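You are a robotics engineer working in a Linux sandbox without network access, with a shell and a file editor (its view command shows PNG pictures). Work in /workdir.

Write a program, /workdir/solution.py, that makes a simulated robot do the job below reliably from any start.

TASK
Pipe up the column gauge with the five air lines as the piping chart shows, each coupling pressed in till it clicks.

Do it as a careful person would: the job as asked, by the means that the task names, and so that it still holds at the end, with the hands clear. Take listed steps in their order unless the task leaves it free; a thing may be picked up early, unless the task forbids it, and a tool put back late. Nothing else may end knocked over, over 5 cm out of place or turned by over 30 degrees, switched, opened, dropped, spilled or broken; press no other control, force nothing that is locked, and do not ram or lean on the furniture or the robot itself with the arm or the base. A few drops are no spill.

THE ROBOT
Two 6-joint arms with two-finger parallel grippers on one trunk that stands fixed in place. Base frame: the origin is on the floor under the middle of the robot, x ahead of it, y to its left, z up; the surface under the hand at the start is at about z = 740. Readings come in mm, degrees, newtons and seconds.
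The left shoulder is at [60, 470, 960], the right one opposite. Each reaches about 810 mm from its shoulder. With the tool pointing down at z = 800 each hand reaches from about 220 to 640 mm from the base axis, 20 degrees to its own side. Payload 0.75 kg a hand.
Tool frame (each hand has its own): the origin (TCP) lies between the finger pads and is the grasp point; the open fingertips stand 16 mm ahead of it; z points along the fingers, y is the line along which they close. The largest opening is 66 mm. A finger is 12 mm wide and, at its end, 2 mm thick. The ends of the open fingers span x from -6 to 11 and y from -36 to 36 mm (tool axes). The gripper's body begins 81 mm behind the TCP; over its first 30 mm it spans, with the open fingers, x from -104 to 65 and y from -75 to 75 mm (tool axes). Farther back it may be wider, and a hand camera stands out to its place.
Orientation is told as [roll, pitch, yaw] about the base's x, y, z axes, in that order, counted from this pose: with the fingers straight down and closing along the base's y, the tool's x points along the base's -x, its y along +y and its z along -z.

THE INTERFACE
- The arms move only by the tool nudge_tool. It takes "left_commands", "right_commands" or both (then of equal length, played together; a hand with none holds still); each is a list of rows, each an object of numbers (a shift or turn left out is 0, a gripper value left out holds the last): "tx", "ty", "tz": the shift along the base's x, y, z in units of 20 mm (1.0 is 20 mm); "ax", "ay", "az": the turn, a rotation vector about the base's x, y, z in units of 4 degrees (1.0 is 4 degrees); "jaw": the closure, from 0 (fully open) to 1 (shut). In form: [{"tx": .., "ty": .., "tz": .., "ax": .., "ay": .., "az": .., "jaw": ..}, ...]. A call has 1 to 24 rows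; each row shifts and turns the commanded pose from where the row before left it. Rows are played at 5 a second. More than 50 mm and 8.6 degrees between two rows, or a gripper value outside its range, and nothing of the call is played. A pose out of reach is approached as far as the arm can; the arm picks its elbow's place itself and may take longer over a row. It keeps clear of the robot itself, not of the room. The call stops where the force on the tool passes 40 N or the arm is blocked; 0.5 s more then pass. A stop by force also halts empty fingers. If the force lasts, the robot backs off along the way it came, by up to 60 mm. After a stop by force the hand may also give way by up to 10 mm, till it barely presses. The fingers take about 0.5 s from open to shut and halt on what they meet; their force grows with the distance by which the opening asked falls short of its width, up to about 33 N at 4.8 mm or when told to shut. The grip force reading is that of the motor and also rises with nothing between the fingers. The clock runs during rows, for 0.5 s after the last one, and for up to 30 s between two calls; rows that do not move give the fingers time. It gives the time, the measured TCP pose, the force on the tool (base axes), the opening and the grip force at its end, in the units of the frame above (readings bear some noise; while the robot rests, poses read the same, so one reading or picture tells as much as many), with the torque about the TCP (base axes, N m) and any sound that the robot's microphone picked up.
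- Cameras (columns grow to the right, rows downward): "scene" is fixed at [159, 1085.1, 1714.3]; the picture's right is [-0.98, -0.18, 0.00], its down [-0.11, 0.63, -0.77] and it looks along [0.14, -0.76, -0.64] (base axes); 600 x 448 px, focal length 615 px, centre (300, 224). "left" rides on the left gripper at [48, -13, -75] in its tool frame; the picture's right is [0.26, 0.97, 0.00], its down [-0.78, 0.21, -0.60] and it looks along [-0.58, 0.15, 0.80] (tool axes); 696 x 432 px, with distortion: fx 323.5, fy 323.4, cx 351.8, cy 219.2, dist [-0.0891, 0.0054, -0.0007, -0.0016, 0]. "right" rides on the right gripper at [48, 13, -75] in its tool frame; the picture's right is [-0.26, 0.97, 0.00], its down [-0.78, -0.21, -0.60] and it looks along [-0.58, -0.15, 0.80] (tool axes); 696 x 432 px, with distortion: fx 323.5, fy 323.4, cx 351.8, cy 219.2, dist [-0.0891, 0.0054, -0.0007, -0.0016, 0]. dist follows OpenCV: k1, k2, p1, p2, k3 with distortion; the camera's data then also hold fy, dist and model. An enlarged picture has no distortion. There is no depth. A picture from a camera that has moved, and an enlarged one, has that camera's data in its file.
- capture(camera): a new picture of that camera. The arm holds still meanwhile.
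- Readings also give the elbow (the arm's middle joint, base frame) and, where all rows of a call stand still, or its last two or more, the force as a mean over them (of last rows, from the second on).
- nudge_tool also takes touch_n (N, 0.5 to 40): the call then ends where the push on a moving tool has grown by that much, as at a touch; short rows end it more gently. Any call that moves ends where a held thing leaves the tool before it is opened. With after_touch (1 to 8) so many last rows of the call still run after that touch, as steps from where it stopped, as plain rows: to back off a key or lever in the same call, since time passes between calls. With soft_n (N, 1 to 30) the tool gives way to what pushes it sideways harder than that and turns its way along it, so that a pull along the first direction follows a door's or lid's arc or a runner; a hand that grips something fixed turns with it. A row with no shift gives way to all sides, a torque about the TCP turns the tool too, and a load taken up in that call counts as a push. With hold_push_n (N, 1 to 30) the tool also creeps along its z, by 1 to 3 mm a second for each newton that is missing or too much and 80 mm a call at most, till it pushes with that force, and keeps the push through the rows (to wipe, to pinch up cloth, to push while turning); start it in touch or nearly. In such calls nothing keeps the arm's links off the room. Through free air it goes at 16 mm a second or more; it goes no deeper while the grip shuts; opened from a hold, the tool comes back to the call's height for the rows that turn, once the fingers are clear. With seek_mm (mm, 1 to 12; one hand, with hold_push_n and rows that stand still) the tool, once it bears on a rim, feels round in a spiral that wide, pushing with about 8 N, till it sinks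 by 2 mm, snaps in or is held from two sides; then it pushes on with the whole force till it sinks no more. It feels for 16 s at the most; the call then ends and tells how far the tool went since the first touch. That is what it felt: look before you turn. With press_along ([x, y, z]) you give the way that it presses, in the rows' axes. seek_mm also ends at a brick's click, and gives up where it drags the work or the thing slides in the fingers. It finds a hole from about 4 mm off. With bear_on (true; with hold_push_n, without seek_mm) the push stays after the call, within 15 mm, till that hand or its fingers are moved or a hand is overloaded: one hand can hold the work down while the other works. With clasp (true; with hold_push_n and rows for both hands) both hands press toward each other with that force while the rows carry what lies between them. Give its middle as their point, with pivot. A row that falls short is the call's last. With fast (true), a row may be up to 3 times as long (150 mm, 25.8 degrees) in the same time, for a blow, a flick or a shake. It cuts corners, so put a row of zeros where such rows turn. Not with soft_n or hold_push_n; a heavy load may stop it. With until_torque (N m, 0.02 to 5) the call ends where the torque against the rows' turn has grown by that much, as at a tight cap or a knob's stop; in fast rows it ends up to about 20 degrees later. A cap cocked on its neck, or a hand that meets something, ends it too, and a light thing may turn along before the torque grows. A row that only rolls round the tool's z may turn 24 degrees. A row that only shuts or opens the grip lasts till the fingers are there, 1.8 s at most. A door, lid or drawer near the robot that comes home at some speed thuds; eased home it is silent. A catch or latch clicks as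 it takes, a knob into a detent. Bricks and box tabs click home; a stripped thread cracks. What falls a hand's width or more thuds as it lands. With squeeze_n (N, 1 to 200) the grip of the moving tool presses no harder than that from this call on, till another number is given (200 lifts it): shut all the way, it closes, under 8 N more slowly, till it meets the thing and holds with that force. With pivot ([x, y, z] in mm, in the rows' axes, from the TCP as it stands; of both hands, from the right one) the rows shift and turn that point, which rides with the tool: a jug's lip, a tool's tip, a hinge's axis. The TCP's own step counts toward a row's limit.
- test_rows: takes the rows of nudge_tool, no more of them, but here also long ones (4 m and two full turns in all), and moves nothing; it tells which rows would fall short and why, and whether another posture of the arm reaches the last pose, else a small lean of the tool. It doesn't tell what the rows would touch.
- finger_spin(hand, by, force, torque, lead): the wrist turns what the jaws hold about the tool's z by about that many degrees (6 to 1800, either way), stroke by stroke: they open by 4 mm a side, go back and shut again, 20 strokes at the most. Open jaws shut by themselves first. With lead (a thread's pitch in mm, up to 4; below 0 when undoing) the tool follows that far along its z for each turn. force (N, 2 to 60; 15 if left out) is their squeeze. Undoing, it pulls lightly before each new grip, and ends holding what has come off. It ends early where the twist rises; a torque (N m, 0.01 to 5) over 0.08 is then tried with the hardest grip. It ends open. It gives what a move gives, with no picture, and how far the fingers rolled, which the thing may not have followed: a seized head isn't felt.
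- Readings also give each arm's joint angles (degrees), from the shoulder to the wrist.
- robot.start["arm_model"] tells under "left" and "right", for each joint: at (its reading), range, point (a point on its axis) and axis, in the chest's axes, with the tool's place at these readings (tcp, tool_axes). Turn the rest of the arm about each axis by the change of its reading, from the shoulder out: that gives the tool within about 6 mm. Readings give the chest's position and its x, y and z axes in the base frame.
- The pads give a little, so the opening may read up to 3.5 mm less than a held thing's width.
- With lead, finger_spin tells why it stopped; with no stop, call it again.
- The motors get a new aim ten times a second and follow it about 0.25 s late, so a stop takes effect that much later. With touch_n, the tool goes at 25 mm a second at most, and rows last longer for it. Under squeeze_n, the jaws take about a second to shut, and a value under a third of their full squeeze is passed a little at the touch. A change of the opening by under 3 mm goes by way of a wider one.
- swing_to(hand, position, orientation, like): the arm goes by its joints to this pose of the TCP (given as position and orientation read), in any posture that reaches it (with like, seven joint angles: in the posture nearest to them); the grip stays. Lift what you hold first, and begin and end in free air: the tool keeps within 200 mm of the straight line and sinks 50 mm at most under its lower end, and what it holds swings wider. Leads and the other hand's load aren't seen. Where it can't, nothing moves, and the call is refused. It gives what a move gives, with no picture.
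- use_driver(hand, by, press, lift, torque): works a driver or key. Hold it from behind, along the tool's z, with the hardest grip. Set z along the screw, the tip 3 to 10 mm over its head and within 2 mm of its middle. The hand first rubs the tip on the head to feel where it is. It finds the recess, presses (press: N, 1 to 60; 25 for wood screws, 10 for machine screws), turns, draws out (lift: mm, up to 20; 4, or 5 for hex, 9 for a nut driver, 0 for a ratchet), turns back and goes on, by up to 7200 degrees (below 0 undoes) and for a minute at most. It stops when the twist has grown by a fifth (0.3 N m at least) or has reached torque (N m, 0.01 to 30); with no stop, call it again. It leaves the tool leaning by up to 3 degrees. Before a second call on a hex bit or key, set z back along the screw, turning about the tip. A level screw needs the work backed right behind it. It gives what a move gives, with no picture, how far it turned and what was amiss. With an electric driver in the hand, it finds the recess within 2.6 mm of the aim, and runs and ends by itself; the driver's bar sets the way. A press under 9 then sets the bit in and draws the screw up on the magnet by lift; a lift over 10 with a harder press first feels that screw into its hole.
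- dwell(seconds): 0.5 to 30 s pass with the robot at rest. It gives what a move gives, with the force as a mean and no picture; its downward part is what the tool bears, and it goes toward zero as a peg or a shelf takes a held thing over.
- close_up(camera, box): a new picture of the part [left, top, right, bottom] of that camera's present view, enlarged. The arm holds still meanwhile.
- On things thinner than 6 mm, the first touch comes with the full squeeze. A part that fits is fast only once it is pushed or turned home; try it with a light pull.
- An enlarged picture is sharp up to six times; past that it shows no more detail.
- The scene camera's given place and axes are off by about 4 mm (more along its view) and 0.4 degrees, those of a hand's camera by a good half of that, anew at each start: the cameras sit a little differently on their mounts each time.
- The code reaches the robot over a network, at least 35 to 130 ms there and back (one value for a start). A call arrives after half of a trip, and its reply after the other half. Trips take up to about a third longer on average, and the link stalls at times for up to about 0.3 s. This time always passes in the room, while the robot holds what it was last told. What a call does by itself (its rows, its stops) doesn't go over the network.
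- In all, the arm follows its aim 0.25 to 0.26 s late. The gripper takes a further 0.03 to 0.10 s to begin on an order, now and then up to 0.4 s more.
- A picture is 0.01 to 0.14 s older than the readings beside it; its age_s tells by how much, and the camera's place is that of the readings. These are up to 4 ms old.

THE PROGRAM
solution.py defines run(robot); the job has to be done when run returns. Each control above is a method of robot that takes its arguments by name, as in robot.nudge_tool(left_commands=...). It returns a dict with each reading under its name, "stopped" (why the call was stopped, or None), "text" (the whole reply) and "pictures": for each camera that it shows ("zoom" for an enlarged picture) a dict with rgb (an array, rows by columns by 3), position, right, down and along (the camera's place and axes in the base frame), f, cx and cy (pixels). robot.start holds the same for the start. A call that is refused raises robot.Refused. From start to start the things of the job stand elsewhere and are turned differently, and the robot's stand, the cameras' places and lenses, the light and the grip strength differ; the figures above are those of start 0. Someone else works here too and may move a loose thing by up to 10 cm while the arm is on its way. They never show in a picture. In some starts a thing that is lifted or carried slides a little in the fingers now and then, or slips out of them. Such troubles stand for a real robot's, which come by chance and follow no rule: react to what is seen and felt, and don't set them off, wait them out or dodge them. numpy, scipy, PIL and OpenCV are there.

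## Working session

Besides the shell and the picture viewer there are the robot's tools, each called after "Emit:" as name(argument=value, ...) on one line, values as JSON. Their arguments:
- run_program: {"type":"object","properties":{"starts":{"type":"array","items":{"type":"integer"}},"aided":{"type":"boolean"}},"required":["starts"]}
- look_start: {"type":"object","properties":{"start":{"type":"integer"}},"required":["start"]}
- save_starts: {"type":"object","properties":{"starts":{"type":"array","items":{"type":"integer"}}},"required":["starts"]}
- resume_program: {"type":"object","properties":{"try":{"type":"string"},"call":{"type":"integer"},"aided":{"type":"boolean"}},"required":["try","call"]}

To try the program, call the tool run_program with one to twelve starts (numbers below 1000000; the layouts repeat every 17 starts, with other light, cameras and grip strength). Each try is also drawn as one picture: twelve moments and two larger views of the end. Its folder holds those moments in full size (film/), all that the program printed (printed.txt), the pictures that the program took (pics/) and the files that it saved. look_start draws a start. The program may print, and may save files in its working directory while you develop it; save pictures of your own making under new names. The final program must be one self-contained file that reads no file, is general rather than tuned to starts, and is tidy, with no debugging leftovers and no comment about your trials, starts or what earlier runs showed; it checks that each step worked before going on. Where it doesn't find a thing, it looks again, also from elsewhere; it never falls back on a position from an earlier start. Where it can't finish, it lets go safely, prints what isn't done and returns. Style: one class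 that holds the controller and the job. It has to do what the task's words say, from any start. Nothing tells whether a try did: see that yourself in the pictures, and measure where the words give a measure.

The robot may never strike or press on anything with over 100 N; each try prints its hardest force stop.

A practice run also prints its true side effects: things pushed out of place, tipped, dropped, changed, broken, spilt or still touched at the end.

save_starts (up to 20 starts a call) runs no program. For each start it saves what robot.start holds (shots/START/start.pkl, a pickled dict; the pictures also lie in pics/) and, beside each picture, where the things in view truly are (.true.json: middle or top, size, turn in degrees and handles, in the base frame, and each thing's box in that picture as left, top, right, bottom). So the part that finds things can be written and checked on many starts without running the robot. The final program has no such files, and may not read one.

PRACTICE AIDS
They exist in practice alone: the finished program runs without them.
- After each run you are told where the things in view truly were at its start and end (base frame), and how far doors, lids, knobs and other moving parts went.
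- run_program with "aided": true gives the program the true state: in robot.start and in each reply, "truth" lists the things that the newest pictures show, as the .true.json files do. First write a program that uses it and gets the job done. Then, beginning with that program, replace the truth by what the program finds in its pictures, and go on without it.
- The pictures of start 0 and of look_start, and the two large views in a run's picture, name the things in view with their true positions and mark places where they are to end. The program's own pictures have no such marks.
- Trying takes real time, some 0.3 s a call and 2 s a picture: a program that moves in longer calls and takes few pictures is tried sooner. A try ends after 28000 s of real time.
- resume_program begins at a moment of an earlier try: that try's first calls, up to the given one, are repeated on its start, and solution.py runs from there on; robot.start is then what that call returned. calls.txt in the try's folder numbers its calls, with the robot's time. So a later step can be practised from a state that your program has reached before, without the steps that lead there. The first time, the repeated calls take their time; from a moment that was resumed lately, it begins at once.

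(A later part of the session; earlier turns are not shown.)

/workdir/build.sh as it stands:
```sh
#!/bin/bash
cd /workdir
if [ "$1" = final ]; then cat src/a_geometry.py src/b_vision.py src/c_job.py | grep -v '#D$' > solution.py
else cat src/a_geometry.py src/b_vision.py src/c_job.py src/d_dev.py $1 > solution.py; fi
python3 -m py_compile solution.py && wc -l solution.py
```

```bash
cd /workdir; cat > st4.py <<'EOF'
import re,glob,sys,numpy as np
rows=[]
for f in sorted(sum([glob.glob('runs/%s_start*/log.txt'%r) for r in sys.argv[1:]],[])):
    L=open(f).read().split('\n'); i=0
    vec=lambda l:[np.array(x.split(),float) for x in re.findall(r'\[([-\d\. e]+)\]',l)]
    while i<len(L):
        if L[i].startswith('      in'):
            j=i
            while L[j].startswith('      in'): j+=1
            ins=[vec(l) for l in L[i:j]]
            # lateral error where nose reaches rim level
            k=next((n for n,v in enumerate(ins) if v[0][2]<0.5),len(ins)-1)
            seek=L[j] if L[j].startswith('   seek') else None
            m=j
            while not L[m].startswith('   press'): m+=1
            nxt=' | '.join(x.strip()[:48] for x in L[m+1:m+4] if x.strip().startswith(('socket','pulled','collar')))
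            rows.append((f.split('/')[1][:3]+'s'+f.split('/')[1][9:],np.hypot(*ins[k][0][:2]),ins[k][0],ins[-1][0],seek,L[m].split()[1],nxt))
            i=j
        else: i+=1
print(len(rows),'inserts; seeks',sum(r[4] is not None for r in rows))
for lo,hi in((0,.5),(.5,1),(1,1.5),(1.5,2),(2,9)):
    R=[r for r in rows if lo<=r[1]<hi]; print(lo,hi,len(R),'seek',sum(r[4] is not None for r in R),'pulled',sum('pulled' in r[6] for r in R))
for r in rows:
    if r[4] or 'pulled' in r[6]: print(r[0],'%.1f'%r[1],r[2],r[3],(r[4] or '').strip()[:32],r[5],r[6])
EOF
python3 st4.py 026 030 033 034 035
```

```text
253 inserts; seeks 60
0 0.5 48 seek 6 pulled 0
0.5 1 95 seek 18 pulled 0
1 1.5 69 seek 20 pulled 1
1.5 2 28 seek 5 pulled 0
2 9 13 seek 11 pulled 3
026s102 2.6 [-1.6 -2.  -1. ] [-1.2 -2.3 -1.9] seek False [-2.  -2.1 -3.2] [-0. False socket [-4.6 -1.1 -1.4] | pulled [-3.8 -4.1  3.4] [1.1, 0.8, -3.0]
026s102 1.0 [-0.1  1.   0.4] [-0.3  0.9  0.3] seek False [-3.1  1.6 -6.7] [-2. False socket [-3.7  1.6 -8.1]
026s103 1.2 [-1.1  0.5  0.8] [-1.1  0.5  0.8] seek False [-2.   0.2 -6.1] [-3. False socket [-1.5 -0.3 -7.5]
026s104 2.6 [ 1.9 -1.8  2.7] [ 1.9 -1.8  2.7] seek False [10.   3.6 -6.9] [-1. False socket [ 5.1  4.1 -4.4]
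026s105 1.5 [-1.  -1.1 -1.5] [-0.3 -0.6 -1.9] seek False [ 2.7  1.1 -7.8] [ 0. True 
026s107 0.9 [ 0.1 -0.9  0.3] [ 0.1 -1.5 -1.6] seek False [-0.8 -1.7 -8.8] [-1. True 
026s107 0.6 [ 0.5 -0.4  0.1] [ 1.8  0.7 -2.7] seek False [ 1.5  1.2 -9.3] [-2. True 
026s107 1.5 [ 0.4  1.4 -0.6] [ 0.5  0.7 -1.4] seek False [-1.   0.8 -8.5] [-2. False socket [-1.4  0.8 -9.4]
026s107 0.8 [-0.1 -0.8  1.5] [-0.1 -0.8  1.5] seek False [-4.8 -1.4 -6.3] [-0. False socket [-4.3 -1.2 -7.2]
026s108 0.7 [0.7 0.1 0.2] [ 1.   1.8 -0.8] seek False [-1.1  0.1 -8.9] [-2. False socket [  0.7  -0.4 -10. ]
026s109 1.0 [-0.1 -1.   0.1] [ 1.  -1.6 -1.2] seek False [ -0.6  -0.6 -10.2] [ True 
026s110 1.3 [ 1.2 -0.5  0.5] [ 1.2 -0.5  0.5] seek False [-1.4 -1.4 -7.8] [-0. False socket [-1.6 -1.2 -8. ]
026s110 1.2 [-0.4  1.1  0.4] [-0.6  1.2  0.4] seek False [ 1.1 -0.7 -6.5] [-1. False socket [-2.1 -0.7 -7.3]
026s111 0.9 [ 0.4 -0.8  0.4] [ 1.3 -2.3 -0.6] seek False [ 4.9  0.7 -6. ] [-1. False socket [-1.6  0.2 -6.7]
026s111 0.9 [-0.3 -0.9  0.4] [ 0.8 -0.4 -1.5] seek False [ 0.9  0.8 -8.5] [-1. False socket [ -1.7  -0.2 -10.3]
026s111 7.0 [-5.4 -4.4 -0.9] [-5.5 -4.4 -1. ] seek False [  0.2   0.  -10.1] [ True 
026s111 0.2 [-0.2 -0.1  0.1] [ 0.4  1.  -2.5] seek False [ -1.3   0.2 -10. ] [ True 
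026s112 0.6 [0.5 0.3 0.1] [ 0.4  0.4 -0. ] seek False [-0.9  0.4 -8. ] [-0. True 
026s112 1.0 [-0.4 -0.9  1.9] [-0.4 -0.9  1.9] seek False [ 1.1  0.8 -4.9] [-2. False socket [-1.3  1.6 -7.2]
026s112 0.3 [ 0.3  0.1 -0. ] [-0.2  0.7 -0.7] seek False [-1.4  0.6 -8. ] [-0. True 
026s114 1.0 [1.  0.1 0.2] [ 0.9  0.3 -1.6] seek False [ 0.4  0.6 -9.4] [-0. True 
026s114 2.1 [-0.6  2.  -0.4] [-0.3  1.7 -0.7] seek False [ -2.1  -0.9 -10.5] [ False socket [-1.3 -0.2 -9. ]
026s114 0.7 [ 0.7 -0.2  0.3] [ 0.4  0.7 -0.8] seek False [ 0.2 -0.  -8. ] [-1. False socket [-1.   0.7 -8.7]
026s114 2.3 [ 1.6 -1.7 -0.9] [ 1.2 -1.8 -1.5] seek False [ 1.  -0.9 -8.5] [-2. False socket [-3.4  0.1 -9.5]
030s204 2.1 [-1.5 -1.4 -1.6] [-1.2 -1.5 -1.8] seek False [ 3.5  0.3 -8.6] [-1. False socket [-0.2  0.3 -9.2]
030s204 1.0 [-0.9 -0.5 -0.7] [ 0.2 -2.1 -1.6] seek False [ 1.3  0.3 -7.7] [-2. False socket [  1.6  -0.4 -11.3]
030s204 0.8 [-0.7  0.3 -1.2] [-0.4 -0.  -1.6] seek False [ 0.8  0.3 -7.8] [-0. False socket [ 1.6  0.7 -9.1]
030s206 2.5 [-1.4  2.1 -0.9] [-1.1  1.8 -1.4] seek False [-3.4  1.1 -7.4] [-0. False socket [ 0.9  1.1 -5.3]
030s206 1.9 [1.4 1.3 0.8] [1.4 1.3 0.8] seek False [-0.2 -3.  -6.5] [-2. False socket [-0.5 -1.8 -6.3]
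030s207 0.1 [ 0.1  0.  -0.3] [ 0.3  0.  -1.7] seek False [-0.6  2.1 -9. ] [-0. False socket [ -3.1   3.  -10. ]
030s207 1.2 [ 1.2 -0.2 -1.3] [ 1.4 -0.3 -1.9] seek False [ -0.6  -0.3 -10.2] [ True 
030s208 1.5 [1.5 0.1 0.3] [1.8 0.3 0.1] seek False [-2.6  0.3 -7.5] [-2. False socket [-2.9  1.7 -7.9]
030s209 1.5 [ 0.7 -1.3  0.4] [ 1.4 -2.5 -0.6] seek False [ 2.6  0.8 -7.4] [-0. False socket [-2.3 -0.3 -7.2]
030s209 0.4 [0.4 0.2 0.2] [ 0.2  1.2 -0.4] seek False [-1.2  1.3 -7.7] [-1. True 
030s209 0.6 [0.4 0.5 0.4] [0.4 0.5 0.4] seek False [ 0.5 -2.2 -6.8] [-4. False socket [-3.7  0.9 -7. ]
030s210 0.8 [ 0.8  0.1 -0.1] [-0.  -0.8 -1.2] seek False [-1.  -0.9 -8.5] [-1. True 
030s210 0.9 [ 0.8  0.3 -0.1] [ 1.5  1.1 -0.5] seek False [-2.1 -0.9 -7.3] [-0. False socket [-2.6  0.4 -9.1]
030s210 1.1 [-0.   1.1  0.4] [ 0.9  0.7 -1.3] seek False [ 1.6 -0.1 -7.9] [-2. False socket [-2.6 -0.1 -8.4]
030s210 1.3 [ 1.3 -0.1 -0.1] [ 1.2 -0.2 -1.3] seek False [ 0.2 -0.1 -8.8] [ 0. True 
030s210 0.5 [0.5 0.2 0.4] [0.5 0.1 0.3] seek False [-2.  -1.5 -8.1] [-1. False socket [-2.9 -0.3 -8.4]
030s211 5.1 [-3.4 -3.8 -0.2] [-3.4 -3.8 -0.2] seek False [-1.   2.2 -7.6] [-1. False socket [-2.8  1.9 -8.7]
030s211 0.4 [-0.   0.4  0.3] [-0.   0.4  0.3] seek False [-0.7  0.3 -4.9] [-2. False socket [-2.8  1.  -7.6]
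030s212 1.3 [0.5 1.2 0. ] [ 0.5  1.  -0.2] seek False [-1.5 -0.3 -8.6] [-1. True 
030s213 1.0 [-0.2 -1.   0.3] [-1.6 -0.2 -2.9] seek True [ -1.7  -0.6 -11. ] [- True 
030s213 0.9 [0.5 0.8 0.4] [0.6 1.  0.2] seek False [-0.6  0.1 -6.9] [-0. False socket [-3.6  0.7 -7.4]
030s213 1.8 [ 0.6 -1.7  0.4] [ 0.5 -1.7  0.2] seek False [-4.6 -0.7 -7.1] [-1. False socket [-2.7 -1.3 -7.8]
030s213 1.4 [ 1.3 -0.4  0.4] [ 2.1 -0.5  0.5] seek False [-2.  -0.7 -8.5] [0.1 False socket [-1.  -0.9 -8.4]
030s213 1.7 [ 0.8 -1.5  0.4] [ 1.3 -1.8  0. ] seek False [ 3.6 -0.  -5. ] [-0. False socket [-1.5 -0.9 -5.7]
030s214 0.6 [-0.6  0.1 -0.5] [-0.9  0.3 -0.7] seek False [-1.8  3.4 -6.9] [-0. False socket [-0.8  3.  -8.4]
030s214 1.5 [0.5 1.4 0.1] [1.5 2.6 0.2] seek False [-2.8  1.  -8.2] [-0. True 
030s215 1.1 [-1.1 -0.2 -0.9] [-0.5  0.4 -2. ] seek False [-1.3  0.4 -7.8] [-1. False socket [-0.   0.4 -9.2]
030s215 1.5 [-1.2 -0.9 -0.9] [-1.2 -0.9 -2.2] seek False [ 2.   0.8 -9.2] [ 0. False socket [  3.1  -0.3 -10.1]
030s215 0.8 [ 0.3 -0.7  0.4] [-0.5  0.2 -4.3] seek True [ -0.9   0.3 -12.8] [- True 
033s208 6.9 [-5.  -4.8 -1.5] [-5.  -4.8 -1.5] seek False [-5.2 -6.6 -2.6] [-1. False pulled [-5.5 -6.7 -1.9] [-0.2, -0.3, -3.4]
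033s215 0.5 [-0.2 -0.5 -0. ] [-0.3 -0.6 -2.4] seek False [ 1.   0.1 -8.5] [0.3 False socket [ 2.4 -0.3 -9. ] 2.8
034s204 0.3 [ 0.2  0.2 -0.7] [-0.2 -1.3 -2.7] seek False [ 0.1 -0.6 -9.2] [-0. False socket [ 2.  -1.3 -9.2] 4.7
034s207 1.4 [-0.4  1.3 -1.4] [ 0.4  1.4 -2.9] seek False [ 2.3  0.4 -5.6] [1.7 False socket [-9.8  4.  -2. ] 23.7 | pulled [-1.  -0.4  2.3] [2.4, 1.6, -3.1]
035s204 2.3 [ 0.1  2.3 -1.1] [ 0.4  1.9 -1.4] seek False [ -5.8  -0.  -11.8] [ False socket [-14.9   4.5  -7.5] 21.6 | pulled [-3.6  0.1  4.8] [-0.3, 0.5, -2.2]
035s207 2.0 [ 0.4 -2.  -1.2] [ 1.7 -1.6 -1.7] seek False [  2.7   0.3 -10.1] [ False socket [-1.2  1.1 -9.5] 6.9
035s212 1.3 [-0.1  1.3 -0.5] [ 0.8  0.1 -1.5] seek False [-0.7 -0.  -8.7] [-1. True 
```

```bash
cd /workdir; ./build.sh; cp -r src src_v5
```

```text
1717 solution.py
```

Emit:
run_program(starts=[318,319,320,321,322,323,324,325,326,327,328,329])

```text
start 318: the program ran to its end; ended at 992 s after 899 calls; force stops 0; side effects: none; picture: runs/036_start318/film.png
truly, at the start (base frame, mm): black air line middle [286.0, 245.0, 743.0]; black coupling middle [284.0, 417.0, 747.0], turned -2.0 degrees; black coupling middle [288.0, 74.0, 747.0], turned -2.0 degrees; blue air line middle [405.0, -182.0, 745.0]; blue coupling middle [449.0, -8.0, 747.0], turned 166.0 degrees; blue coupling middle [386.0, -362.0, 747.0], turned -6.0 degrees; yellow air line middle [458.0, -18.0, 742.0]; yellow coupling middle [472.0, 263.0, 747.0], turned -5.0 degrees; yellow coupling middle [445.0, -299.0, 747.0], turned -5.0 degrees; red air line middle [399.0, 126.0, 744.0]; red coupling middle [351.0, 331.0, 747.0], turned 6.0 degrees; red coupling middle [436.0, -79.0, 747.0], turned -178.0 degrees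; green air line middle [392.0, 25.0, 742.0]; green coupling middle [430.0, 293.0, 747.0], turned -8.0 degrees; green coupling middle [354.0, -243.0, 747.0], turned -14.0 degrees
truly, at the end (base frame, mm): black air line middle [558.0, 359.0, 874.0]; black coupling middle [540.0, 400.0, 789.0], turned 85.0 degrees; black coupling middle [540.0, 285.0, 789.0], turned -175.0 degrees; blue air line middle [559.0, 157.0, 879.0]; blue coupling middle [540.0, 100.0, 789.0], turned -31.0 degrees; blue coupling middle [540.0, 230.0, 789.0], turned -145.0 degrees; yellow air line middle [559.0, -107.0, 816.0]; yellow coupling middle [540.0, 40.0, 789.0], turned 4.0 degrees; yellow coupling middle [540.0, -285.0, 789.0], turned -150.0 degrees; red air line middle [536.0, -76.0, 809.0]; red coupling middle [540.0, -20.0, 789.0], turned -6.0 degrees; red coupling middle [540.0, -195.0, 789.0], turned -86.0 degrees; green air line middle [620.0, -223.0, 837.0]; green coupling middle [540.0, -80.0, 789.0], turned 34.0 degrees; green coupling middle [540.0, -375.0, 789.0], turned 163.0 degrees
RESULT 10 10 misses 0 0

start 319: the program ran to its end; ended at 989 s after 891 calls; force stops 0; side effects: none; picture: runs/036_start319/film.png
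truly, at the start (base frame, mm): black air line middle [368.0, 214.0, 743.0]; black coupling middle [354.0, 385.0, 747.0], turned 3.0 degrees; black coupling middle [382.0, 43.0, 747.0], turned -2.0 degrees; blue air line middle [342.0, -115.0, 745.0]; blue coupling middle [407.0, 26.0, 747.0], turned 121.0 degrees; blue coupling middle [363.0, -290.0, 747.0], turned 8.0 degrees; yellow air line middle [470.0, 0.0, 742.0]; yellow coupling middle [468.0, 282.0, 747.0], turned -2.0 degrees; yellow coupling middle [471.0, -281.0, 747.0], turned -2.0 degrees; red air line middle [314.0, 11.0, 744.0]; red coupling middle [282.0, 220.0, 747.0], turned 9.0 degrees; red coupling middle [315.0, -197.0, 747.0], turned 172.0 degrees; green air line middle [431.0, -54.0, 742.0]; green coupling middle [436.0, 217.0, 747.0], turned -4.0 degrees; green coupling middle [426.0, -326.0, 747.0], turned -4.0 degrees
truly, at the end (base frame, mm): black air line middle [565.0, 346.0, 874.0]; black coupling middle [540.0, 400.0, 790.0], turned 24.0 degrees; black coupling middle [540.0, 285.0, 789.0], turned -175.0 degrees; blue air line middle [543.0, 194.0, 808.0]; blue coupling middle [540.0, 230.0, 789.0], turned 35.0 degrees; blue coupling middle [540.0, 100.0, 789.0], turned 1.0 degrees; yellow air line middle [526.0, -147.0, 787.0]; yellow coupling middle [540.0, 40.0, 789.0], turned -47.0 degrees; yellow coupling middle [540.0, -285.0, 789.0], turned 169.0 degrees; red air line middle [559.0, -130.0, 814.0]; red coupling middle [540.0, -20.0, 789.0], turned -41.0 degrees; red coupling middle [540.0, -195.0, 789.0], turned -154.0 degrees; green air line middle [583.0, -206.0, 822.0]; green coupling middle [540.0, -80.0, 789.0], turned 32.0 degrees; green coupling middle [540.0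, -375.0, 789.0], turned 162.0 degrees
RESULT 10 10 misses 0 0

start 320: the program ran to its end; ended at 1050 s after 884 calls; force stops 0; side effects: none; picture: runs/036_start320/film.png
truly, at the start (base frame, mm): black air line middle [379.0, 209.0, 743.0]; black coupling middle [332.0, 374.0, 747.0], turned 14.0 degrees; black coupling middle [426.0, 44.0, 747.0], turned 13.0 degrees; blue air line middle [314.0, -273.0, 743.0]; blue coupling middle [285.0, -94.0, 747.0], turned 7.0 degrees; blue coupling middle [342.0, -453.0, 747.0], turned 7.0 degrees; yellow air line middle [449.0, -24.0, 742.0]; yellow coupling middle [440.0, 258.0, 747.0], turned -1.0 degrees; yellow coupling middle [458.0, -305.0, 747.0], turned -1.0 degrees; red air line middle [359.0, 54.0, 743.0]; red coupling middle [336.0, 264.0, 747.0], turned 5.0 degrees; red coupling middle [381.0, -156.0, 747.0], turned 5.0 degrees; green air line middle [384.0, -71.0, 742.0]; green coupling middle [373.0, 200.0, 747.0], turned -1.0 degrees; green coupling middle [395.0, -342.0, 747.0], turned 0.0 degrees
truly, at the end (base frame, mm): black air line middle [571.0, 349.0, 869.0]; black coupling middle [540.0, 400.0, 789.0], turned 18.0 degrees; black coupling middle [540.0, 285.0, 789.0], turned -178.0 degrees; blue air line middle [551.0, 175.0, 882.0]; blue coupling middle [540.0, 230.0, 790.0], turned -6.0 degrees; blue coupling middle [540.0, 100.0, 789.0], turned -131.0 degrees; yellow air line middle [532.0, -146.0, 795.0]; yellow coupling middle [540.0, 40.0, 789.0], turned -73.0 degrees; yellow coupling middle [540.0, -285.0, 789.0], turned -175.0 degrees; red air line middle [592.0, -130.0, 847.0]; red coupling middle [540.0, -20.0, 789.0], turned -17.0 degrees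; red coupling middle [540.0, -195.0, 789.0], turned -94.0 degrees; green air line middle [534.0, -240.0, 807.0]; green coupling middle [540.0, -80.0, 789.0], turned -22.0 degrees; green coupling middle [540.0, -375.0, 789.0], turned 167.0 degrees
RESULT 10 10 misses 0 0

start 321: the program ran to its end; ended at 1058 s after 899 calls; force stops 0; side effects: none; picture: runs/036_start321/film.png
truly, at the start (base frame, mm): black air line middle [353.0, 243.0, 743.0]; black coupling middle [393.0, 410.0, 747.0], turned -17.0 degrees; black coupling middle [312.0, 77.0, 747.0], turned -8.0 degrees; blue air line middle [363.0, -239.0, 743.0]; blue coupling middle [325.0, -61.0, 747.0], turned 10.0 degrees; blue coupling middle [401.0, -416.0, 747.0], turned 10.0 degrees; yellow air line middle [441.0, -33.0, 743.0]; yellow coupling middle [446.0, 242.0, 747.0], turned 172.0 degrees; yellow coupling middle [454.0, -312.0, 747.0], turned 0.0 degrees; red air line middle [345.0, 35.0, 744.0]; red coupling middle [275.0, 232.0, 747.0], turned 31.0 degrees; red coupling middle [369.0, -174.0, 747.0], turned -176.0 degrees; green air line middle [444.0, 128.0, 743.0]; green coupling middle [452.0, 396.0, 747.0], turned -9.0 degrees; green coupling middle [414.0, -136.0, 747.0], turned -16.0 degrees
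truly, at the end (base frame, mm): black air line middle [566.0, 346.0, 873.0]; black coupling middle [540.0, 400.0, 789.0], turned 22.0 degrees; black coupling middle [540.0, 285.0, 789.0], turned -178.0 degrees; blue air line middle [569.0, 152.0, 874.0]; blue coupling middle [540.0, 230.0, 790.0], turned 2.0 degrees; blue coupling middle [540.0, 100.0, 789.0], turned 175.0 degrees; yellow air line middle [521.0, -145.0, 790.0]; yellow coupling middle [540.0, 40.0, 789.0], turned -71.0 degrees; yellow coupling middle [540.0, -285.0, 789.0], turned 177.0 degrees; red air line middle [578.0, -101.0, 880.0]; red coupling middle [540.0, -20.0, 789.0], turned 17.0 degrees; red coupling middle [540.0, -195.0, 789.0], turned -87.0 degrees; green air line middle [522.0, -206.0, 793.0]; green coupling middle [540.0, -80.0, 789.0], turned 8.0 degrees; green coupling middle [540.0, -375.0, 789.0], turned 165.0 degrees
RESULT 10 10 misses 0 0

start 322: the program ran to its end; ended at 869 s after 788 calls; force stops 0; side effects: none; picture: runs/036_start322/film.png
truly, at the start (base frame, mm): black air line middle [420.0, 138.0, 743.0]; black coupling middle [451.0, 306.0, 747.0], turned -12.0 degrees; black coupling middle [408.0, -33.0, 747.0], turned 1.0 degrees; blue air line middle [319.0, -284.0, 743.0]; blue coupling middle [335.0, -103.0, 747.0], turned -7.0 degrees; blue coupling middle [302.0, -464.0, 747.0], turned -7.0 degrees; yellow air line middle [439.0, -54.0, 742.0]; yellow coupling middle [443.0, 227.0, 747.0], turned -4.0 degrees; yellow coupling middle [440.0, -336.0, 747.0], turned -1.0 degrees; red air line middle [359.0, 31.0, 743.0]; red coupling middle [342.0, 240.0, 747.0], turned -3.0 degrees; red coupling middle [380.0, -177.0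, 747.0], turned -4.0 degrees; green air line middle [370.0, -17.0, 743.0]; green coupling middle [397.0, 253.0, 747.0], turned -11.0 degrees; green coupling middle [339.0, -286.0, 747.0], turned -10.0 degrees
truly, at the end (base frame, mm): black air line middle [538.0, 257.0, 815.0]; black coupling middle [540.0, 235.0, 790.0], turned 6.0 degrees; black coupling middle [540.0, 350.0, 789.0], turned -138.0 degrees; blue air line middle [591.0, 120.0, 828.0]; blue coupling middle [540.0, 180.0, 789.0], turned -54.0 degrees; blue coupling middle [540.0, 50.0, 789.0], turned -163.0 degrees; yellow air line middle [528.0, -202.0, 786.0]; yellow coupling middle [540.0, -10.0, 790.0], turned -85.0 degrees; yellow coupling middle [540.0, -335.0, 789.0], turned 166.0 degrees; red air line middle [569.0, -156.0, 889.0]; red coupling middle [540.0, -70.0, 789.0], turned 31.0 degrees; red coupling middle [540.0, -245.0, 789.0], turned 170.0 degrees; green air line middle [534.0, -296.0, 810.0]; green coupling middle [540.0, -130.0, 790.0], turned -28.0 degrees; green coupling middle [540.0, -425.0, 789.0], turned 145.0 degrees
RESULT 10 10 misses 0 0

start 323: the program ran to its end; ended at 949 s after 859 calls; force stops 0; side effects: none; picture: runs/036_start323/film.png
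truly, at the start (base frame, mm): black air line middle [349.0, 240.0, 743.0]; black coupling middle [378.0, 409.0, 747.0], turned -12.0 degrees; black coupling middle [321.0, 71.0, 747.0], turned -12.0 degrees; blue air line middle [350.0, -181.0, 743.0]; blue coupling middle [328.0, -2.0, 747.0], turned 10.0 degrees; blue coupling middle [378.0, -359.0, 747.0], turned 2.0 degrees; yellow air line middle [421.0, -67.0, 742.0]; yellow coupling middle [441.0, 213.0, 747.0], turned -6.0 degrees; yellow coupling middle [411.0, -346.0, 747.0], turned -10.0 degrees; red air line middle [349.0, 23.0, 743.0]; red coupling middle [362.0, 234.0, 747.0], turned -7.0 degrees; red coupling middle [320.0, -185.0, 747.0], turned -99.0 degrees; green air line middle [439.0, 55.0, 744.0]; green coupling middle [482.0, 293.0, 747.0], turned -9.0 degrees; green coupling middle [280.0, -1.0, 747.0], turned 141.0 degrees
truly, at the end (base frame, mm): black air line middle [567.0, 345.0, 873.0]; black coupling middle [540.0, 400.0, 790.0], turned 20.0 degrees; black coupling middle [540.0, 285.0, 789.0], turned -173.0 degrees; blue air line middle [563.0, 150.0, 876.0]; blue coupling middle [540.0, 230.0, 789.0], turned 2.0 degrees; blue coupling middle [540.0, 100.0, 790.0], turned 171.0 degrees; yellow air line middle [540.0, -142.0, 818.0]; yellow coupling middle [540.0, 40.0, 789.0], turned -6.0 degrees; red air line middle [559.0, -122.0, 892.0]; red coupling middle [540.0, -20.0, 789.0], turned -12.0 degrees; green air line middle [561.0, -233.0, 822.0]; green coupling middle [540.0, -80.0, 789.0], turned 4.0 degrees; green coupling middle [540.0, -375.0, 789.0], turned 162.0 degrees
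RESULT 10 10 misses 0 0

start 324: the program ran to its end; ended at 979 s after 889 calls; force stops 0; side effects: none; picture: runs/036_start324/film.png
truly, at the start (base frame, mm): black air line middle [364.0, 326.0, 744.0]; black coupling middle [377.0, 497.0, 747.0], turned -5.0 degrees; black coupling middle [335.0, 158.0, 747.0], turned -27.0 degrees; blue air line middle [323.0, 1.0, 743.0]; blue coupling middle [289.0, 179.0, 747.0], turned 9.0 degrees; blue coupling middle [357.0, -177.0, 747.0], turned 9.0 degrees; yellow air line middle [432.0, 27.0, 742.0]; yellow coupling middle [468.0, 306.0, 747.0], turned -12.0 degrees; yellow coupling middle [397.0, -252.0, 747.0], turned -12.0 degrees; red air line middle [416.0, 214.0, 744.0]; red coupling middle [452.0, 422.0, 747.0], turned -14.0 degrees; red coupling middle [358.0, 12.0, 747.0], turned -61.0 degrees; green air line middle [380.0, 174.0, 742.0]; green coupling middle [331.0, 439.0, 747.0], turned 3.0 degrees; green coupling middle [405.0, -95.0, 747.0], turned 0.0 degrees
truly, at the end (base frame, mm): black air line middle [550.0, 442.0, 879.0]; black coupling middle [540.0, 500.0, 789.0], turned -2.0 degrees; black coupling middle [540.0, 385.0, 789.0], turned -156.0 degrees; blue air line middle [574.0, 249.0, 867.0]; blue coupling middle [540.0, 330.0, 789.0], turned 18.0 degrees; blue coupling middle [540.0, 200.0, 789.0], turned 156.0 degrees; yellow air line middle [602.0, -52.0, 858.0]; yellow coupling middle [540.0, 140.0, 790.0], turned 9.0 degrees; red air line middle [518.0, 30.0, 811.0]; red coupling middle [540.0, -95.0, 789.0], turned 64.0 degrees; red coupling middle [540.0, 80.0, 789.0], turned -179.0 degrees; green air line middle [518.0, -82.0, 795.0]; green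 coupling middle [540.0, -275.0, 789.0], turned 23.0 degrees; green coupling middle [540.0, 20.0, 789.0], turned -180.0 degrees
RESULT 10 10 misses 0 0

start 325: the program ran to its end; ended at 1141 s after 964 calls; force stops 0; side effects: none; picture: runs/036_start325/film.png
truly, at the start (base frame, mm): black air line middle [363.0, 237.0, 743.0]; black coupling middle [394.0, 406.0, 747.0], turned -19.0 degrees; black coupling middle [331.0, 69.0, 747.0], turned -15.0 degrees; blue air line middle [377.0, -252.0, 743.0]; blue coupling middle [382.0, -70.0, 747.0], turned -3.0 degrees; blue coupling middle [373.0, -433.0, 747.0], turned -3.0 degrees; yellow air line middle [359.0, -6.0, 742.0]; yellow coupling middle [399.0, 273.0, 747.0], turned -15.0 degrees; yellow coupling middle [319.0, -284.0, 747.0], turned -14.0 degrees; red air line middle [321.0, 178.0, 743.0]; red coupling middle [338.0, 389.0, 747.0], turned -6.0 degrees; red coupling middle [304.0, -32.0, 747.0], turned -6.0 degrees; green air line middle [370.0, -6.0, 744.0]; green coupling middle [357.0, 264.0, 747.0], turned -82.0 degrees; green coupling middle [359.0, -277.0, 747.0], turned -5.0 degrees
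truly, at the end (base frame, mm): black air line middle [493.0, 309.0, 816.0]; black coupling middle [490.0, 285.0, 789.0], turned 5.0 degrees; black coupling middle [490.0, 400.0, 789.0], turned -91.0 degrees; blue air line middle [477.0, 124.0, 829.0]; blue coupling middle [490.0, 230.0, 789.0], turned -65.0 degrees; blue coupling middle [490.0, 100.0, 789.0], turned -148.0 degrees; yellow air line middle [505.0, -98.0, 826.0]; yellow coupling middle [490.0, 40.0, 789.0], turned 42.0 degrees; yellow coupling middle [490.0, -285.0, 789.0], turned -177.0 degrees; red air line middle [490.0, -95.0, 816.0]; red coupling middle [490.0, -20.0, 789.0], turned 1.0 degrees; red coupling middle [490.0, -195.0, 789.0], turned 68.0 degrees; green air line middle [566.0, -228.0, 850.0]; green coupling middle [490.0, -80.0, 789.0], turned 63.0 degrees; green coupling middle [490.0, -375.0, 789.0], turned 96.0 degrees
RESULT 10 10 misses 1 0

start 326: the program ran to its end; ended at 1216 s after 1081 calls; force stops 0; side effects: none; picture: runs/036_start326/film.png
truly, at the start (base frame, mm): black air line middle [414.0, 229.0, 743.0]; black coupling middle [453.0, 395.0, 747.0], turned -15.0 degrees; black coupling middle [375.0, 62.0, 747.0], turned -16.0 degrees; blue air line middle [427.0, -252.0, 743.0]; blue coupling middle [480.0, -79.0, 747.0], turned -19.0 degrees; blue coupling middle [371.0, -425.0, 747.0], turned -26.0 degrees; yellow air line middle [509.0, -159.0, 742.0]; yellow coupling middle [517.0, 122.0, 747.0], turned -4.0 degrees; yellow coupling middle [500.0, -441.0, 747.0], turned -4.0 degrees; red air line middle [419.0, -29.0, 743.0]; red coupling middle [428.0, 182.0, 747.0], turned -2.0 degrees; red coupling middle [391.0,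 -237.0, 747.0], turned -16.0 degrees; green air line middle [448.0, -51.0, 743.0]; green coupling middle [468.0, 220.0, 747.0], turned -5.0 degrees; green coupling middle [430.0, -321.0, 747.0], turned -8.0 degrees
truly, at the end (base frame, mm): black air line middle [615.0, 250.0, 873.0]; black coupling middle [590.0, 300.0, 789.0], turned 44.0 degrees; black coupling middle [590.0, 185.0, 789.0], turned -173.0 degrees; blue air line middle [559.0, 24.0, 781.0]; blue coupling middle [543.0, 173.0, 747.0], turned -2.0 degrees; blue coupling middle [590.0, 0.0, 789.0], turned -168.0 degrees; yellow air line middle [572.0, -247.0, 786.0]; yellow coupling middle [590.0, -60.0, 789.0], turned -59.0 degrees; yellow coupling middle [590.0, -385.0, 790.0], turned 157.0 degrees; red air line middle [627.0, -202.0, 884.0]; red coupling middle [590.0, -120.0, 789.0], turned 31.0 degrees; red coupling middle [590.0, -295.0, 789.0], turned 165.0 degrees; green air line middle [581.0, -336.0, 805.0]; green coupling middle [590.0, -180.0, 789.0], turned -6.0 degrees; green coupling middle [590.0, -475.0, 789.0], turned 153.0 degrees
Not done: the blue line is not in port B.
RESULT 9 9 misses 9 0

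start 327: the program ran to its end; ended at 954 s after 843 calls; force stops 0; side effects: none; picture: runs/036_start327/film.png
truly, at the start (base frame, mm): black air line middle [385.0, 361.0, 743.0]; black coupling middle [408.0, 531.0, 747.0], turned -10.0 degrees; black coupling middle [363.0, 191.0, 747.0], turned -10.0 degrees; blue air line middle [409.0, -147.0, 743.0]; blue coupling middle [382.0, 33.0, 747.0], turned 1.0 degrees; blue coupling middle [431.0, -327.0, 747.0], turned -1.0 degrees; yellow air line middle [497.0, 90.0, 742.0]; yellow coupling middle [507.0, 372.0, 747.0], turned -5.0 degrees; yellow coupling middle [488.0, -191.0, 747.0], turned -4.0 degrees; red air line middle [414.0, 45.0, 743.0]; red coupling middle [418.0, 256.0, 747.0], turned -8.0 degrees; red coupling middle [382.0, -159.0, 747.0], turned -108.0 degrees; green air line middle [447.0, 51.0, 742.0]; green coupling middle [464.0, 322.0, 747.0], turned -4.0 degrees; green coupling middle [429.0, -220.0, 747.0], turned -3.0 degrees
truly, at the end (base frame, mm): black air line middle [608.0, 401.0, 876.0]; black coupling middle [590.0, 450.0, 789.0], turned 57.0 degrees; black coupling middle [590.0, 335.0, 789.0], turned -164.0 degrees; blue air line middle [622.0, 206.0, 872.0]; blue coupling middle [590.0, 280.0, 789.0], turned 11.0 degrees; blue coupling middle [590.0, 150.0, 789.0], turned -149.0 degrees; yellow air line middle [576.0, -70.0, 806.0]; yellow coupling middle [590.0, 90.0, 789.0], turned 24.0 degrees; yellow coupling middle [590.0, -235.0, 789.0], turned 174.0 degrees; red air line middle [625.0, -74.0, 883.0]; red coupling middle [590.0, 30.0, 789.0], turned -7.0 degrees; red coupling middle [590.0, -145.0, 789.0], turned 151.0 degrees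; green air line middle [580.0, -189.0, 807.0]; green coupling middle [590.0, -30.0, 789.0], turned -23.0 degrees; green coupling middle [590.0, -325.0, 789.0], turned 169.0 degrees
RESULT 10 10 misses 1 0

start 328: the program ran to its end; ended at 1214 s after 1058 calls; force stops 0; side effects: none; picture: runs/036_start328/film.png
truly, at the start (base frame, mm): black air line middle [346.0, 295.0, 743.0]; black coupling middle [369.0, 465.0, 747.0], turned -7.0 degrees; black coupling middle [325.0, 124.0, 747.0], turned -6.0 degrees; blue air line middle [307.0, -182.0, 743.0]; blue coupling middle [323.0, -2.0, 747.0], turned -11.0 degrees; blue coupling middle [292.0, -363.0, 747.0], turned -9.0 degrees; yellow air line middle [450.0, -27.0, 742.0]; yellow coupling middle [468.0, 254.0, 747.0], turned -6.0 degrees; yellow coupling middle [432.0, -308.0, 747.0], turned -6.0 degrees; red air line middle [329.0, -86.0, 745.0]; red coupling middle [346.0, 29.0, 747.0], turned -84.0 degrees; red coupling middle [376.0, -252.0, 747.0], turned 171.0 degrees; green air line middle [404.0, 59.0, 744.0]; green coupling middle [433.0, 328.0, 747.0], turned -7.0 degrees; green coupling middle [414.0, -207.0, 747.0], turned -154.0 degrees
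truly, at the end (base frame, mm): black air line middle [563.0, 351.0, 874.0]; black coupling middle [540.0, 400.0, 789.0], turned 57.0 degrees; black coupling middle [540.0, 285.0, 789.0], turned -166.0 degrees; blue air line middle [568.0, 154.0, 873.0]; blue coupling middle [540.0, 230.0, 789.0], turned 13.0 degrees; blue coupling middle [540.0, 100.0, 789.0], turned 152.0 degrees; yellow air line middle [601.0, -142.0, 851.0]; yellow coupling middle [540.0, 40.0, 789.0], turned 3.0 degrees; yellow coupling middle [540.0, -285.0, 789.0], turned -165.0 degrees; red air line middle [521.0, -98.0, 792.0]; red coupling middle [540.0, -20.0, 789.0], turned 30.0 degrees; red coupling middle [540.0, -195.0, 789.0], turned 140.0 degrees; green air line middle [524.0, -199.0, 795.0]; green coupling middle [540.0, -80.0, 790.0], turned 120.0 degrees; green coupling middle [540.0, -375.0, 789.0], turned 132.0 degrees
RESULT 10 10 misses 0 0

start 329: the program ran to its end; ended at 1043 s after 863 calls; force stops 1, the hardest at 41 N; side effects: none; picture: runs/036_start329/film.png
truly, at the start (base frame, mm): black air line middle [354.0, 313.0, 743.0]; black coupling middle [342.0, 484.0, 747.0], turned 2.0 degrees; black coupling middle [367.0, 142.0, 747.0], turned 2.0 degrees; blue air line middle [433.0, -286.0, 745.0]; blue coupling middle [538.0, -141.0, 747.0], turned -51.0 degrees; blue coupling middle [357.0, -450.0, 747.0], turned -20.0 degrees; yellow air line middle [466.0, -1.0, 742.0]; yellow coupling middle [496.0, 280.0, 747.0], turned -4.0 degrees; yellow coupling middle [447.0, -282.0, 747.0], turned 7.0 degrees; red air line middle [410.0, 41.0, 743.0]; red coupling middle [421.0, 252.0, 747.0], turned -4.0 degrees; red coupling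 middle [398.0, -170.0, 747.0], turned -4.0 degrees; green air line middle [437.0, 118.0, 742.0]; green coupling middle [437.0, 389.0, 747.0], turned -3.0 degrees; green coupling middle [437.0, -154.0, 747.0], turned -3.0 degrees
truly, at the end (base frame, mm): black air line middle [610.0, 401.0, 875.0]; black coupling middle [590.0, 450.0, 789.0], turned 64.0 degrees; black coupling middle [590.0, 335.0, 789.0], turned -159.0 degrees; blue air line middle [641.0, 224.0, 838.0]; blue coupling middle [590.0, 280.0, 789.0], turned 19.0 degrees; blue coupling middle [590.0, 150.0, 790.0], turned -83.0 degrees; yellow air line middle [609.0, -75.0, 827.0]; yellow coupling middle [590.0, 90.0, 789.0], turned 4.0 degrees; yellow coupling middle [590.0, -235.0, 789.0], turned 171.0 degrees; red air line middle [605.0, -11.0, 855.0]; red coupling middle [590.0, 30.0, 789.0], turned 164.0 degrees; red coupling middle [590.0, -145.0, 789.0], turned 172.0 degrees; green air line middle [590.0, -197.0, 817.0]; green coupling middle [590.0, -30.0, 790.0], turned -23.0 degrees; green coupling middle [590.0, -325.0, 789.0], turned 158.0 degrees
RESULT 10 10 misses 0 0
```

```bash
cd /workdir; r=runs/036_start326; n=$(grep -n "PICK FAILED" $r/log.txt | head -1 | cut -d: -f1); sed -n "$((n-45)),\$p" $r/log.txt | cut -c1-170 | head -150
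```

```text
      in [-0.8  0.7 -2.5] [ 0.5 -0.7  3.1]
      in [-1.   0.7 -3.3] [ 1.  -0.7  3.6]
      in [-0.8  0.7 -3.7] [ 1.4 -0.2  5.2]
      in [-0.9  0.8 -4.2] [ 2.5 -0.6  4.6]
      in [-0.9  0.6 -5.6] [ 3.3 -0.8  4.4]
      pr [ 0.2  0.2 -1.5] [-1.2  0.4  8.2]
      pr [ 0.1  0.2 -2. ] [ 2.6 -0.1 11.2]
      pr [ 0.2  0.3 -2.4] [ 1.6  0.5 13.4]
   press False 3 [ 0.2  0.3 -2.4] [ 1.6  0.5 13.4]
   held 0.61 [ 7.5 -0.1 14.3] [-0.2 62.7  0.1]
   socket [-0.8 -0.1 -8.2] 0.6
   down miss [ 1.2 -0.3  1.3] 0
   collar 0.74 [ 1.4  0.9 -0.1] [-1.2 -1.8  0. ]
   down miss [-0.8  0.  -3.1] 3
   down miss [ 0.4  0.1 -0.9] 2
   top [-0.2 -0.9  1.8] [-1.9  1.2  6.3]
      pr [ 0.3  0.9 -0.3] [-1.   0.8  9.9]
      pr [ 0.8  1.1 -0.5] [ 0.5  0.1 13.6]
      pr [ 0.   1.2 -4.3] [ 0.2  0.2 14.3]
   press True 3 [ 0.   1.2 -4.3] [ 0.2  0.2 14.3]
SURVEY call 769 t=897 real 2093 blu(500,37,118 s1.00 c30)
STEP left blue [500.4  37.5] -> (array([380.8, 152.6]), 144) cost 58.2 rank 0.0 lean -15 skew 0 tilt 0 tail 0
   lying 1.00 [-0.6  2.1  0. ]
   fit 0.81 [-0.4 -0.2  0.8] -3.0
   down miss [ 1.  -0.6  2. ] 0
   fit 0.70 [0.7 0.3 0.2] 0.4
   down miss [ 0.1 -1.   1. ] 0
   touch [ 0.2  1.  -2. ] True [-1.0, 1.0, 0.2]
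   width 12.5
SURVEY call 802 t=933 real 2148 blu(547,173,88 s1.00 c30)
STEP left blue [546.6 172.7] -> (array([380.8, 152.6]), 144) cost 80.5 rank 15.0 lean 18 skew 0 tilt 20 tail 0
   lying 1.00 [-7.3  8.   0. ]
   fit 0.90 [ 0.1  0.6 -1.1] -0.9
   down miss [-1.8  1.1 -0.8] 1
   fit 0.83 [2.7 0.5 0.8] -0.0
   down miss [ 1.  -1.3  1.8] 0
   rake [-0.6 -5.  32. ] False [-4.2, 2.9, 1.2]
   rake [-1.1 -4.4 20.9] True [-3.7, 1.7, 4.5]
   rake [-1.1 -4.4 20.9] True [-2.4, 1.9, 4.0]
   rake [-1.1 -4.5 20.9] True [-2.9, 0.3, 1.8]
   rake [-34.6   0.1  12.8] False [4.5, -3.8, -2.6]
   touch [ 1.9 -2.1  8.6] False [-2.1, 1.1, 0.7]
   touch [ 1.3 -2.8 -1.2] False [-2.0, 2.8, 5.2]
   width 0.0
   then 0.0
  PICK FAILED
SURVEY call 838 t=971 real 2188 blu(544,174,89 s1.00 c30)
STEP left blue [544.4 173.9] -> (array([380.8, 152.6]), 144) cost 104.9 rank 15.0 lean 0 skew 0 tilt 20 tail 0
   lying 1.00 [-1.5  8.2  0. ]
   fit 0.85 [-0.4 -0.8  0.5] -0.1
   down miss [-0.7 -1.4 -0.6] 1
   fit 0.89 [ 1.4  0.5 -0.7] -0.0
   down miss [ 0.6  0.8 -1.2] 0
   rake [-1.  -0.8 25.7] False [-4.0, 2.8, 0.6]
   rake [-1.2 -0.4 22.3] True [-3.2, 1.3, 4.2]
   rake [-1.2 -0.4 22.3] True [-3.1, 1.3, 4.7]
   rake [-1.2 -0.5 22.4] True [-3.1, 1.7, 2.1]
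   rake [-36.    1.6  14.6] False [4.2, -2.7, -2.6]
   touch [ 3.7 -2.8  8.4] False [-1.1, 0.7, 2.6]
   touch [ 1.6 -1.  -1.3] False [0.0, -0.1, 4.0]
   width 0.0
   then 0.0
  PICK FAILED
SURVEY call 874 t=1008 real 2226 blu(548,175,88 s1.00 c30)
STEP left blue [548.2 174.7] -> (array([380.8, 152.6]), 144) cost 129.5 rank 15.0 lean 0 skew 0 tilt 20 tail 0
   lying 1.00 [-5.5  6.5  0. ]
   fit 0.86 [ 0.1 -0.1 -1. ] -0.7
   down miss [-1.5  0.6 -1.1] 0
   fit 0.89 [1.  0.4 0.7] 0.5
   down miss [-0.3 -0.8 -0.7] 0
   rake [-1.  -3.8 31.5] False [-3.3, 2.5, 1.0]
   rake [-0.4 -4.3 22.2] True [-0.3, -0.5, 1.7]
   rake [ 0.  -4.6 22.2] True [-0.9, 0.6, 0.2]
   rake [ 0.  -4.8 22.4] True [-1.2, 0.9, 1.1]
   rake [-35.6  -1.   14.3] False [3.6, -1.7, -1.9]
   touch [ 0.1 -1.7  8. ] False [-1.3, 1.6, 1.5]
   touch [-0.2 -1.6 -1.1] False [-6.1, 2.8, 8.6]
   width 0.0
   then 0.0
  PICK FAILED
SURVEY call 909 t=1044 real 2266 blu(547,-212,-171 s0.22 c11)
STEP right blue [ 546.6 -211.6] -> (array([344.9,  32.9]), 173) cost 131.6 rank 15.0 lean -15 skew 0 tilt 20 tail 0
  PICK FAILED
SURVEY call 928 t=1062 real 2289 blu(546,174,88 s1.00 c30)
STEP left blue [545.8 173.8] -> (array([380.8, 152.6]), 144) cost 154.0 rank 15.0 lean 0 skew 0 tilt 20 tail 0
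   lying 1.00 [-2.8  7.9  0. ]
   fit 0.84 [ 0.  -0.7 -0.9] -0.6
   down miss [-0.7  0.2 -1. ] 1
   fit 0.87 [1.  0.6 1. ] 0.4
   down miss [ 0.1 -1.6  1.3] 0
   rake [-2.1 -2.8 28.9] False [-3.4, 2.7, 1.3]
   rake [-2.5 -2.4 21.7] True [-3.6, 2.1, 3.4]
   rake [-2.5 -2.5 21.7] True [-3.4, 2.5, 5.9]
   rake [-2.5 -2.5 21.7] True [-4.2, 2.4, 5.0]
   rake [-37.    0.2  14.4] False [3.7, -2.5, -1.7]
   touch [ 4.  -3.4 10.4] False [-0.6, 0.1, 1.3]
   touch [ 0.8 -1.2 -1.4] False [-1.3, -0.4, 4.9]
   width 0.0
   then 0.0
  PICK FAILED
SURVEY call 964 t=1099 real 2328 blu(547,-217,175 s0.23 c27)
STEP right blue [ 547.5 -217.5] -> (array([344.9,  32.9]), 173) cost 142.9 rank 15.0 lean -15 skew 0 tilt 20 tail 0
  PICK FAILED
SURVEY call 983 t=1116 real 2352 blu(546,174,89 s1.00 c30)
STEP left blue [545.9 173.8] -> (array([380.8, 152.6]), 144) cost 178.5 rank 15.0 lean 0 skew 0 tilt 20 tail 0
   lying 1.00 [-3.4  8.4  0. ]
   fit 0.79 [ 0.1 -1.3 -0.8] -0.8
   down miss [-0.2  0.1  1.2] 0
   fit 0.89 [1.1 0.5 0.6] 0.4
   down miss [-0.  -0.2 -0.2] 0
   rake [-1.1 -4.4 30.1] False [-3.9, 2.1, 0.1]
   rake [-0.1 -4.2 22.4] True [0.0, -0.3, 1.7]
   rake [ 3.  -5.3 22.2] True [-0.5, 0.6, 1.9]
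   rake [ 4.  -5.9 22. ] True [0.6, -0.6, 2.5]
   rake [-33.1  -2.9  14.2] False [4.3, -2.5, -2.1]
   touch [-0.2 -0.9  6.9] False [-3.7, 0.9, 1.3]
   touch [ 1.  -0.9 -1.2] False [-6.9, 5.5, 8.0]
   width 0.1
   then 0.1
  PICK FAILED
SURVEY call 1018 t=1152 real 2394 blu(546,-212,-171 s0.22 c15)
STEP right blue [ 546.1 -212.1] -> (array([344.9,  32.9]), 173) cost 168.5 rank 15.0 lean -15 skew 0 tilt 20 tail 0
  PICK FAILED
SURVEY call 1037 t=1171 real 2425 blu(547,174,89 s1.00 c30)
STEP left blue [547.4 174.4] -> (array([380.8, 152.6]), 144) cost 203.0 rank 15.0 lean 0 skew 0 tilt 20 tail 0
   lying 1.00 [-4.6  7.8  0. ]
   fit 0.89 [ 0.1 -1.2 -0.9] -0.9
   down miss [-2.1  0.6 -1.9] 1
   fit 0.81 [0.7 0.8 0.5] 0.8
   down miss [-0.4 -1.3  1.1] 0
   rake [-2.1 -3.  29.4] False [-2.7, 1.9, 0.0]
   rake [-1.8 -2.8 22.1] True [-5.2, 3.0, 3.5]
   rake [-1.7 -2.9 22.1] True [-3.5, 2.2, 5.5]
   rake [-1.7 -2.9 22.1] True [-4.4, 3.0, 6.2]
   rake [-34.8  -1.   13.7] False [4.1, -2.9, -2.7]
   touch [ 1.4 -2.3 10.8] False [-1.3, 0.4, 1.5]
   touch [-0.7 -1.5 -0.9] False [-6.4, 3.8, 8.8]
   width 0.0
   then 0.0
  PICK FAILED
SEATED B:0.76 AIR*:0.26 1*:0.35 2*:0.26 3*:0.22 BORE*:0.38
SEATED BLOW*:0.34 A*:0.33 B:0.76
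SEATED BORE*:0.39 RING*:0.47 WIDTH*:0.41
SEATED AIR*:0.11 1*:0.33 2*:0.41 3*:0.25 BORE*:0.37
SURVEY call 1081 t=1215 real 2479 blu(548,-218,-178 s0.21 c21)
RESULT 9 9 misses 9 0
```

```bash
cd /workdir; grep -B14 -A14 "STOP" runs/036_start329/log.txt | cut -c1-170 | head -70; grep -h SEATED runs/036_*/log.txt | tr ' ' '\n' | grep '\*' | cut -d: -f2 | sort -n | tail -5
```

```text
      in [-0.1 -0.7 -1.4] [ 3.8  3.2 -0.4]
      in [-0.5 -0.  -2.8] [2.4 2.5 0.8]
      in [-0.9  0.3 -4.3] [0.8 1.1 2.9]
      in [-0.9  0.2 -4.8] [2.6 1.8 2.7]
      in [-0.9  0.4 -5.3] [1.2 0.6 3.4]
      in [-0.9  0.1 -8.1] [1.1 1.3 3.7]
      pr [-0.1  0.4 -1.3] [-0.1 -1.3  8.9]
      pr [ 0.2  0.4 -2.3] [-1.9 -0.3 11.6]
      pr [-0.2  0.  -6.7] [ 5.2  2.  11. ]
   press True 3 [-0.2  0.  -6.7] [ 5.2  2.  11. ]
SURVEY call 211 t=246 real 592 blu(541,-142,47 s1.00 c30) blu(364,-447,-109 s0.96 c30) yel(453,-280,-93 s1.00 c11) yel(496,282,86 s1.00 c30) red(347,66,155 s0.95 c30) gre
STEP right blue [ 540.5 -141.6] -> (array([348.2, 139.9]), 62) cost 67.3 rank 0.0 lean 33 skew 10 tilt 0 tail 0
   lying 1.00 [-4.4 -0.6  0. ]
   fit 0.96 [ 0.3  0.5 -2.1] -0.0
   STOP call 220 stopped in row 1 (right hand): the force on the tool passed its limit at 41 N (the readings are from after the
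   down miss [ 1.  -0.1 -5.3] 2
   fit 0.99 [-2.7  3.  -0.1] 0.2
   down miss [-0.5 -0.4  0.4] 1
   touch [0.6 1.  0.2] True [-1.2, 0.1, 3.5]
   width 12.7
   REACH call 237 right hand out of reach, approached as far as the arm can: row 12 (row 12: the arm is stretched; short by 9.0 mm and 3.0
SURVEY call 248 t=295 real 679 blu(361,-182,-67 s1.00 c30) blu(353,139,51 s0.95 c30) yel(492,283,86 s1.00 c30) yel(452,-273,-90 s0.99 c30) red(342,69,155 s1.00 c30) gre(4
STEP left blue [353.3 139.4] -> B cost 21.7 rank 10.0 lean 33 skew 0 tilt 0 tail 0 az 15.4 ahead 130 drag [416.2 460.3]
   lying 1.00 [ 8.8 -3.1  0. ]
   fit 0.96 [0.5 0.8 1.6] -0.1
   down miss [-0.6  0.1 -1.6] 0
   fit 0.89 [-2.4 -1.6 -1. ] -0.2
   down miss [0.4 0.6 2. ] 1
   touch [-0.4 -1.8  0.3] True [-1.2, 1.9, 1.6]
--
   down miss [-0.3  0.3 -0.6] 0
   fit 0.85 [-0.9 -2.6 -0.6] -0.0
   down miss [ 0.6 -0.   0.2] 0
   touch [-1.8  1.3  0.5] True [-1.8, 0.8, 2.7]
   width 12.6
SURVEY call 545 t=660 real 1356 red(483,150,80 s0.97 c30) gre(372,383,92 s0.99 c30) gre(438,-129,-91 s0.96 c30)
STEP right green [ 438.1 -129.4] -> (array([ 455.5, -219.5]), -82) cost 48.0 rank 15.0 lean 18 skew 0 tilt 0 tail 0
   lying 0.99 [ 1.8 -5.   0. ]
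   fit 0.92 [-0.3  0.6 -0. ] 0.7
   down miss [1.  0.4 0.9] 0
   fit 0.78 [-1.8  1.  -0.4] 0.1
   down miss [ 0.9  0.2 -0.3] 0
   touch [-1.6 -1.5  0.3] True [0.4, 1.4, 2.1]
   width 12.7
   STOP call 561 stopped in row 1 (right hand): the held thing left the tool; the commanded pose is now the measured one
SURVEY call 579 t=700 real 1424 red(485,148,80 s1.00 c30) gre(456,-183,-77 s1.00 c30) gre(370,349,97 s1.00 c30)
STEP right green [ 456.1 -183.2] -> WIDTH cost 26.7 rank 20.6 lean 33 skew 0 tilt 0 tail 0 az -19.6 ahead 130 drag [ 386.9 -459.9]
   lying 1.00 [-0.7 -4.7  0. ]
   fit 0.91 [-0.2  0.7  1.2] 0.4
   down miss [0.4 0.5 2.9] 1
   fit 0.87 [-1.2  1.3 -0.6] 0.1
   down miss [-1.   0.7  3.4] 3
   touch [1.8 0.7 2.9] False [1.7, 0.8, 1.7]
   width 12.5
   held 0.73 [ 7.2  0.1 14.6] [ 0.5 62.9 -0.4]
   nut 0.91 [ 0.2  2.2 -0.6] [-2.  -0.   3.2]
   port off [-6.7  8.8  1.2] [ 0.4  1.  -0.5]
   down miss [-0.6 -0.3  0.3] 0
   drift 0.78 [-0.1 -0.1  0.4] [-0.3  0.9 -0. ]
0.41
0.41
0.42
0.47
0.54
```

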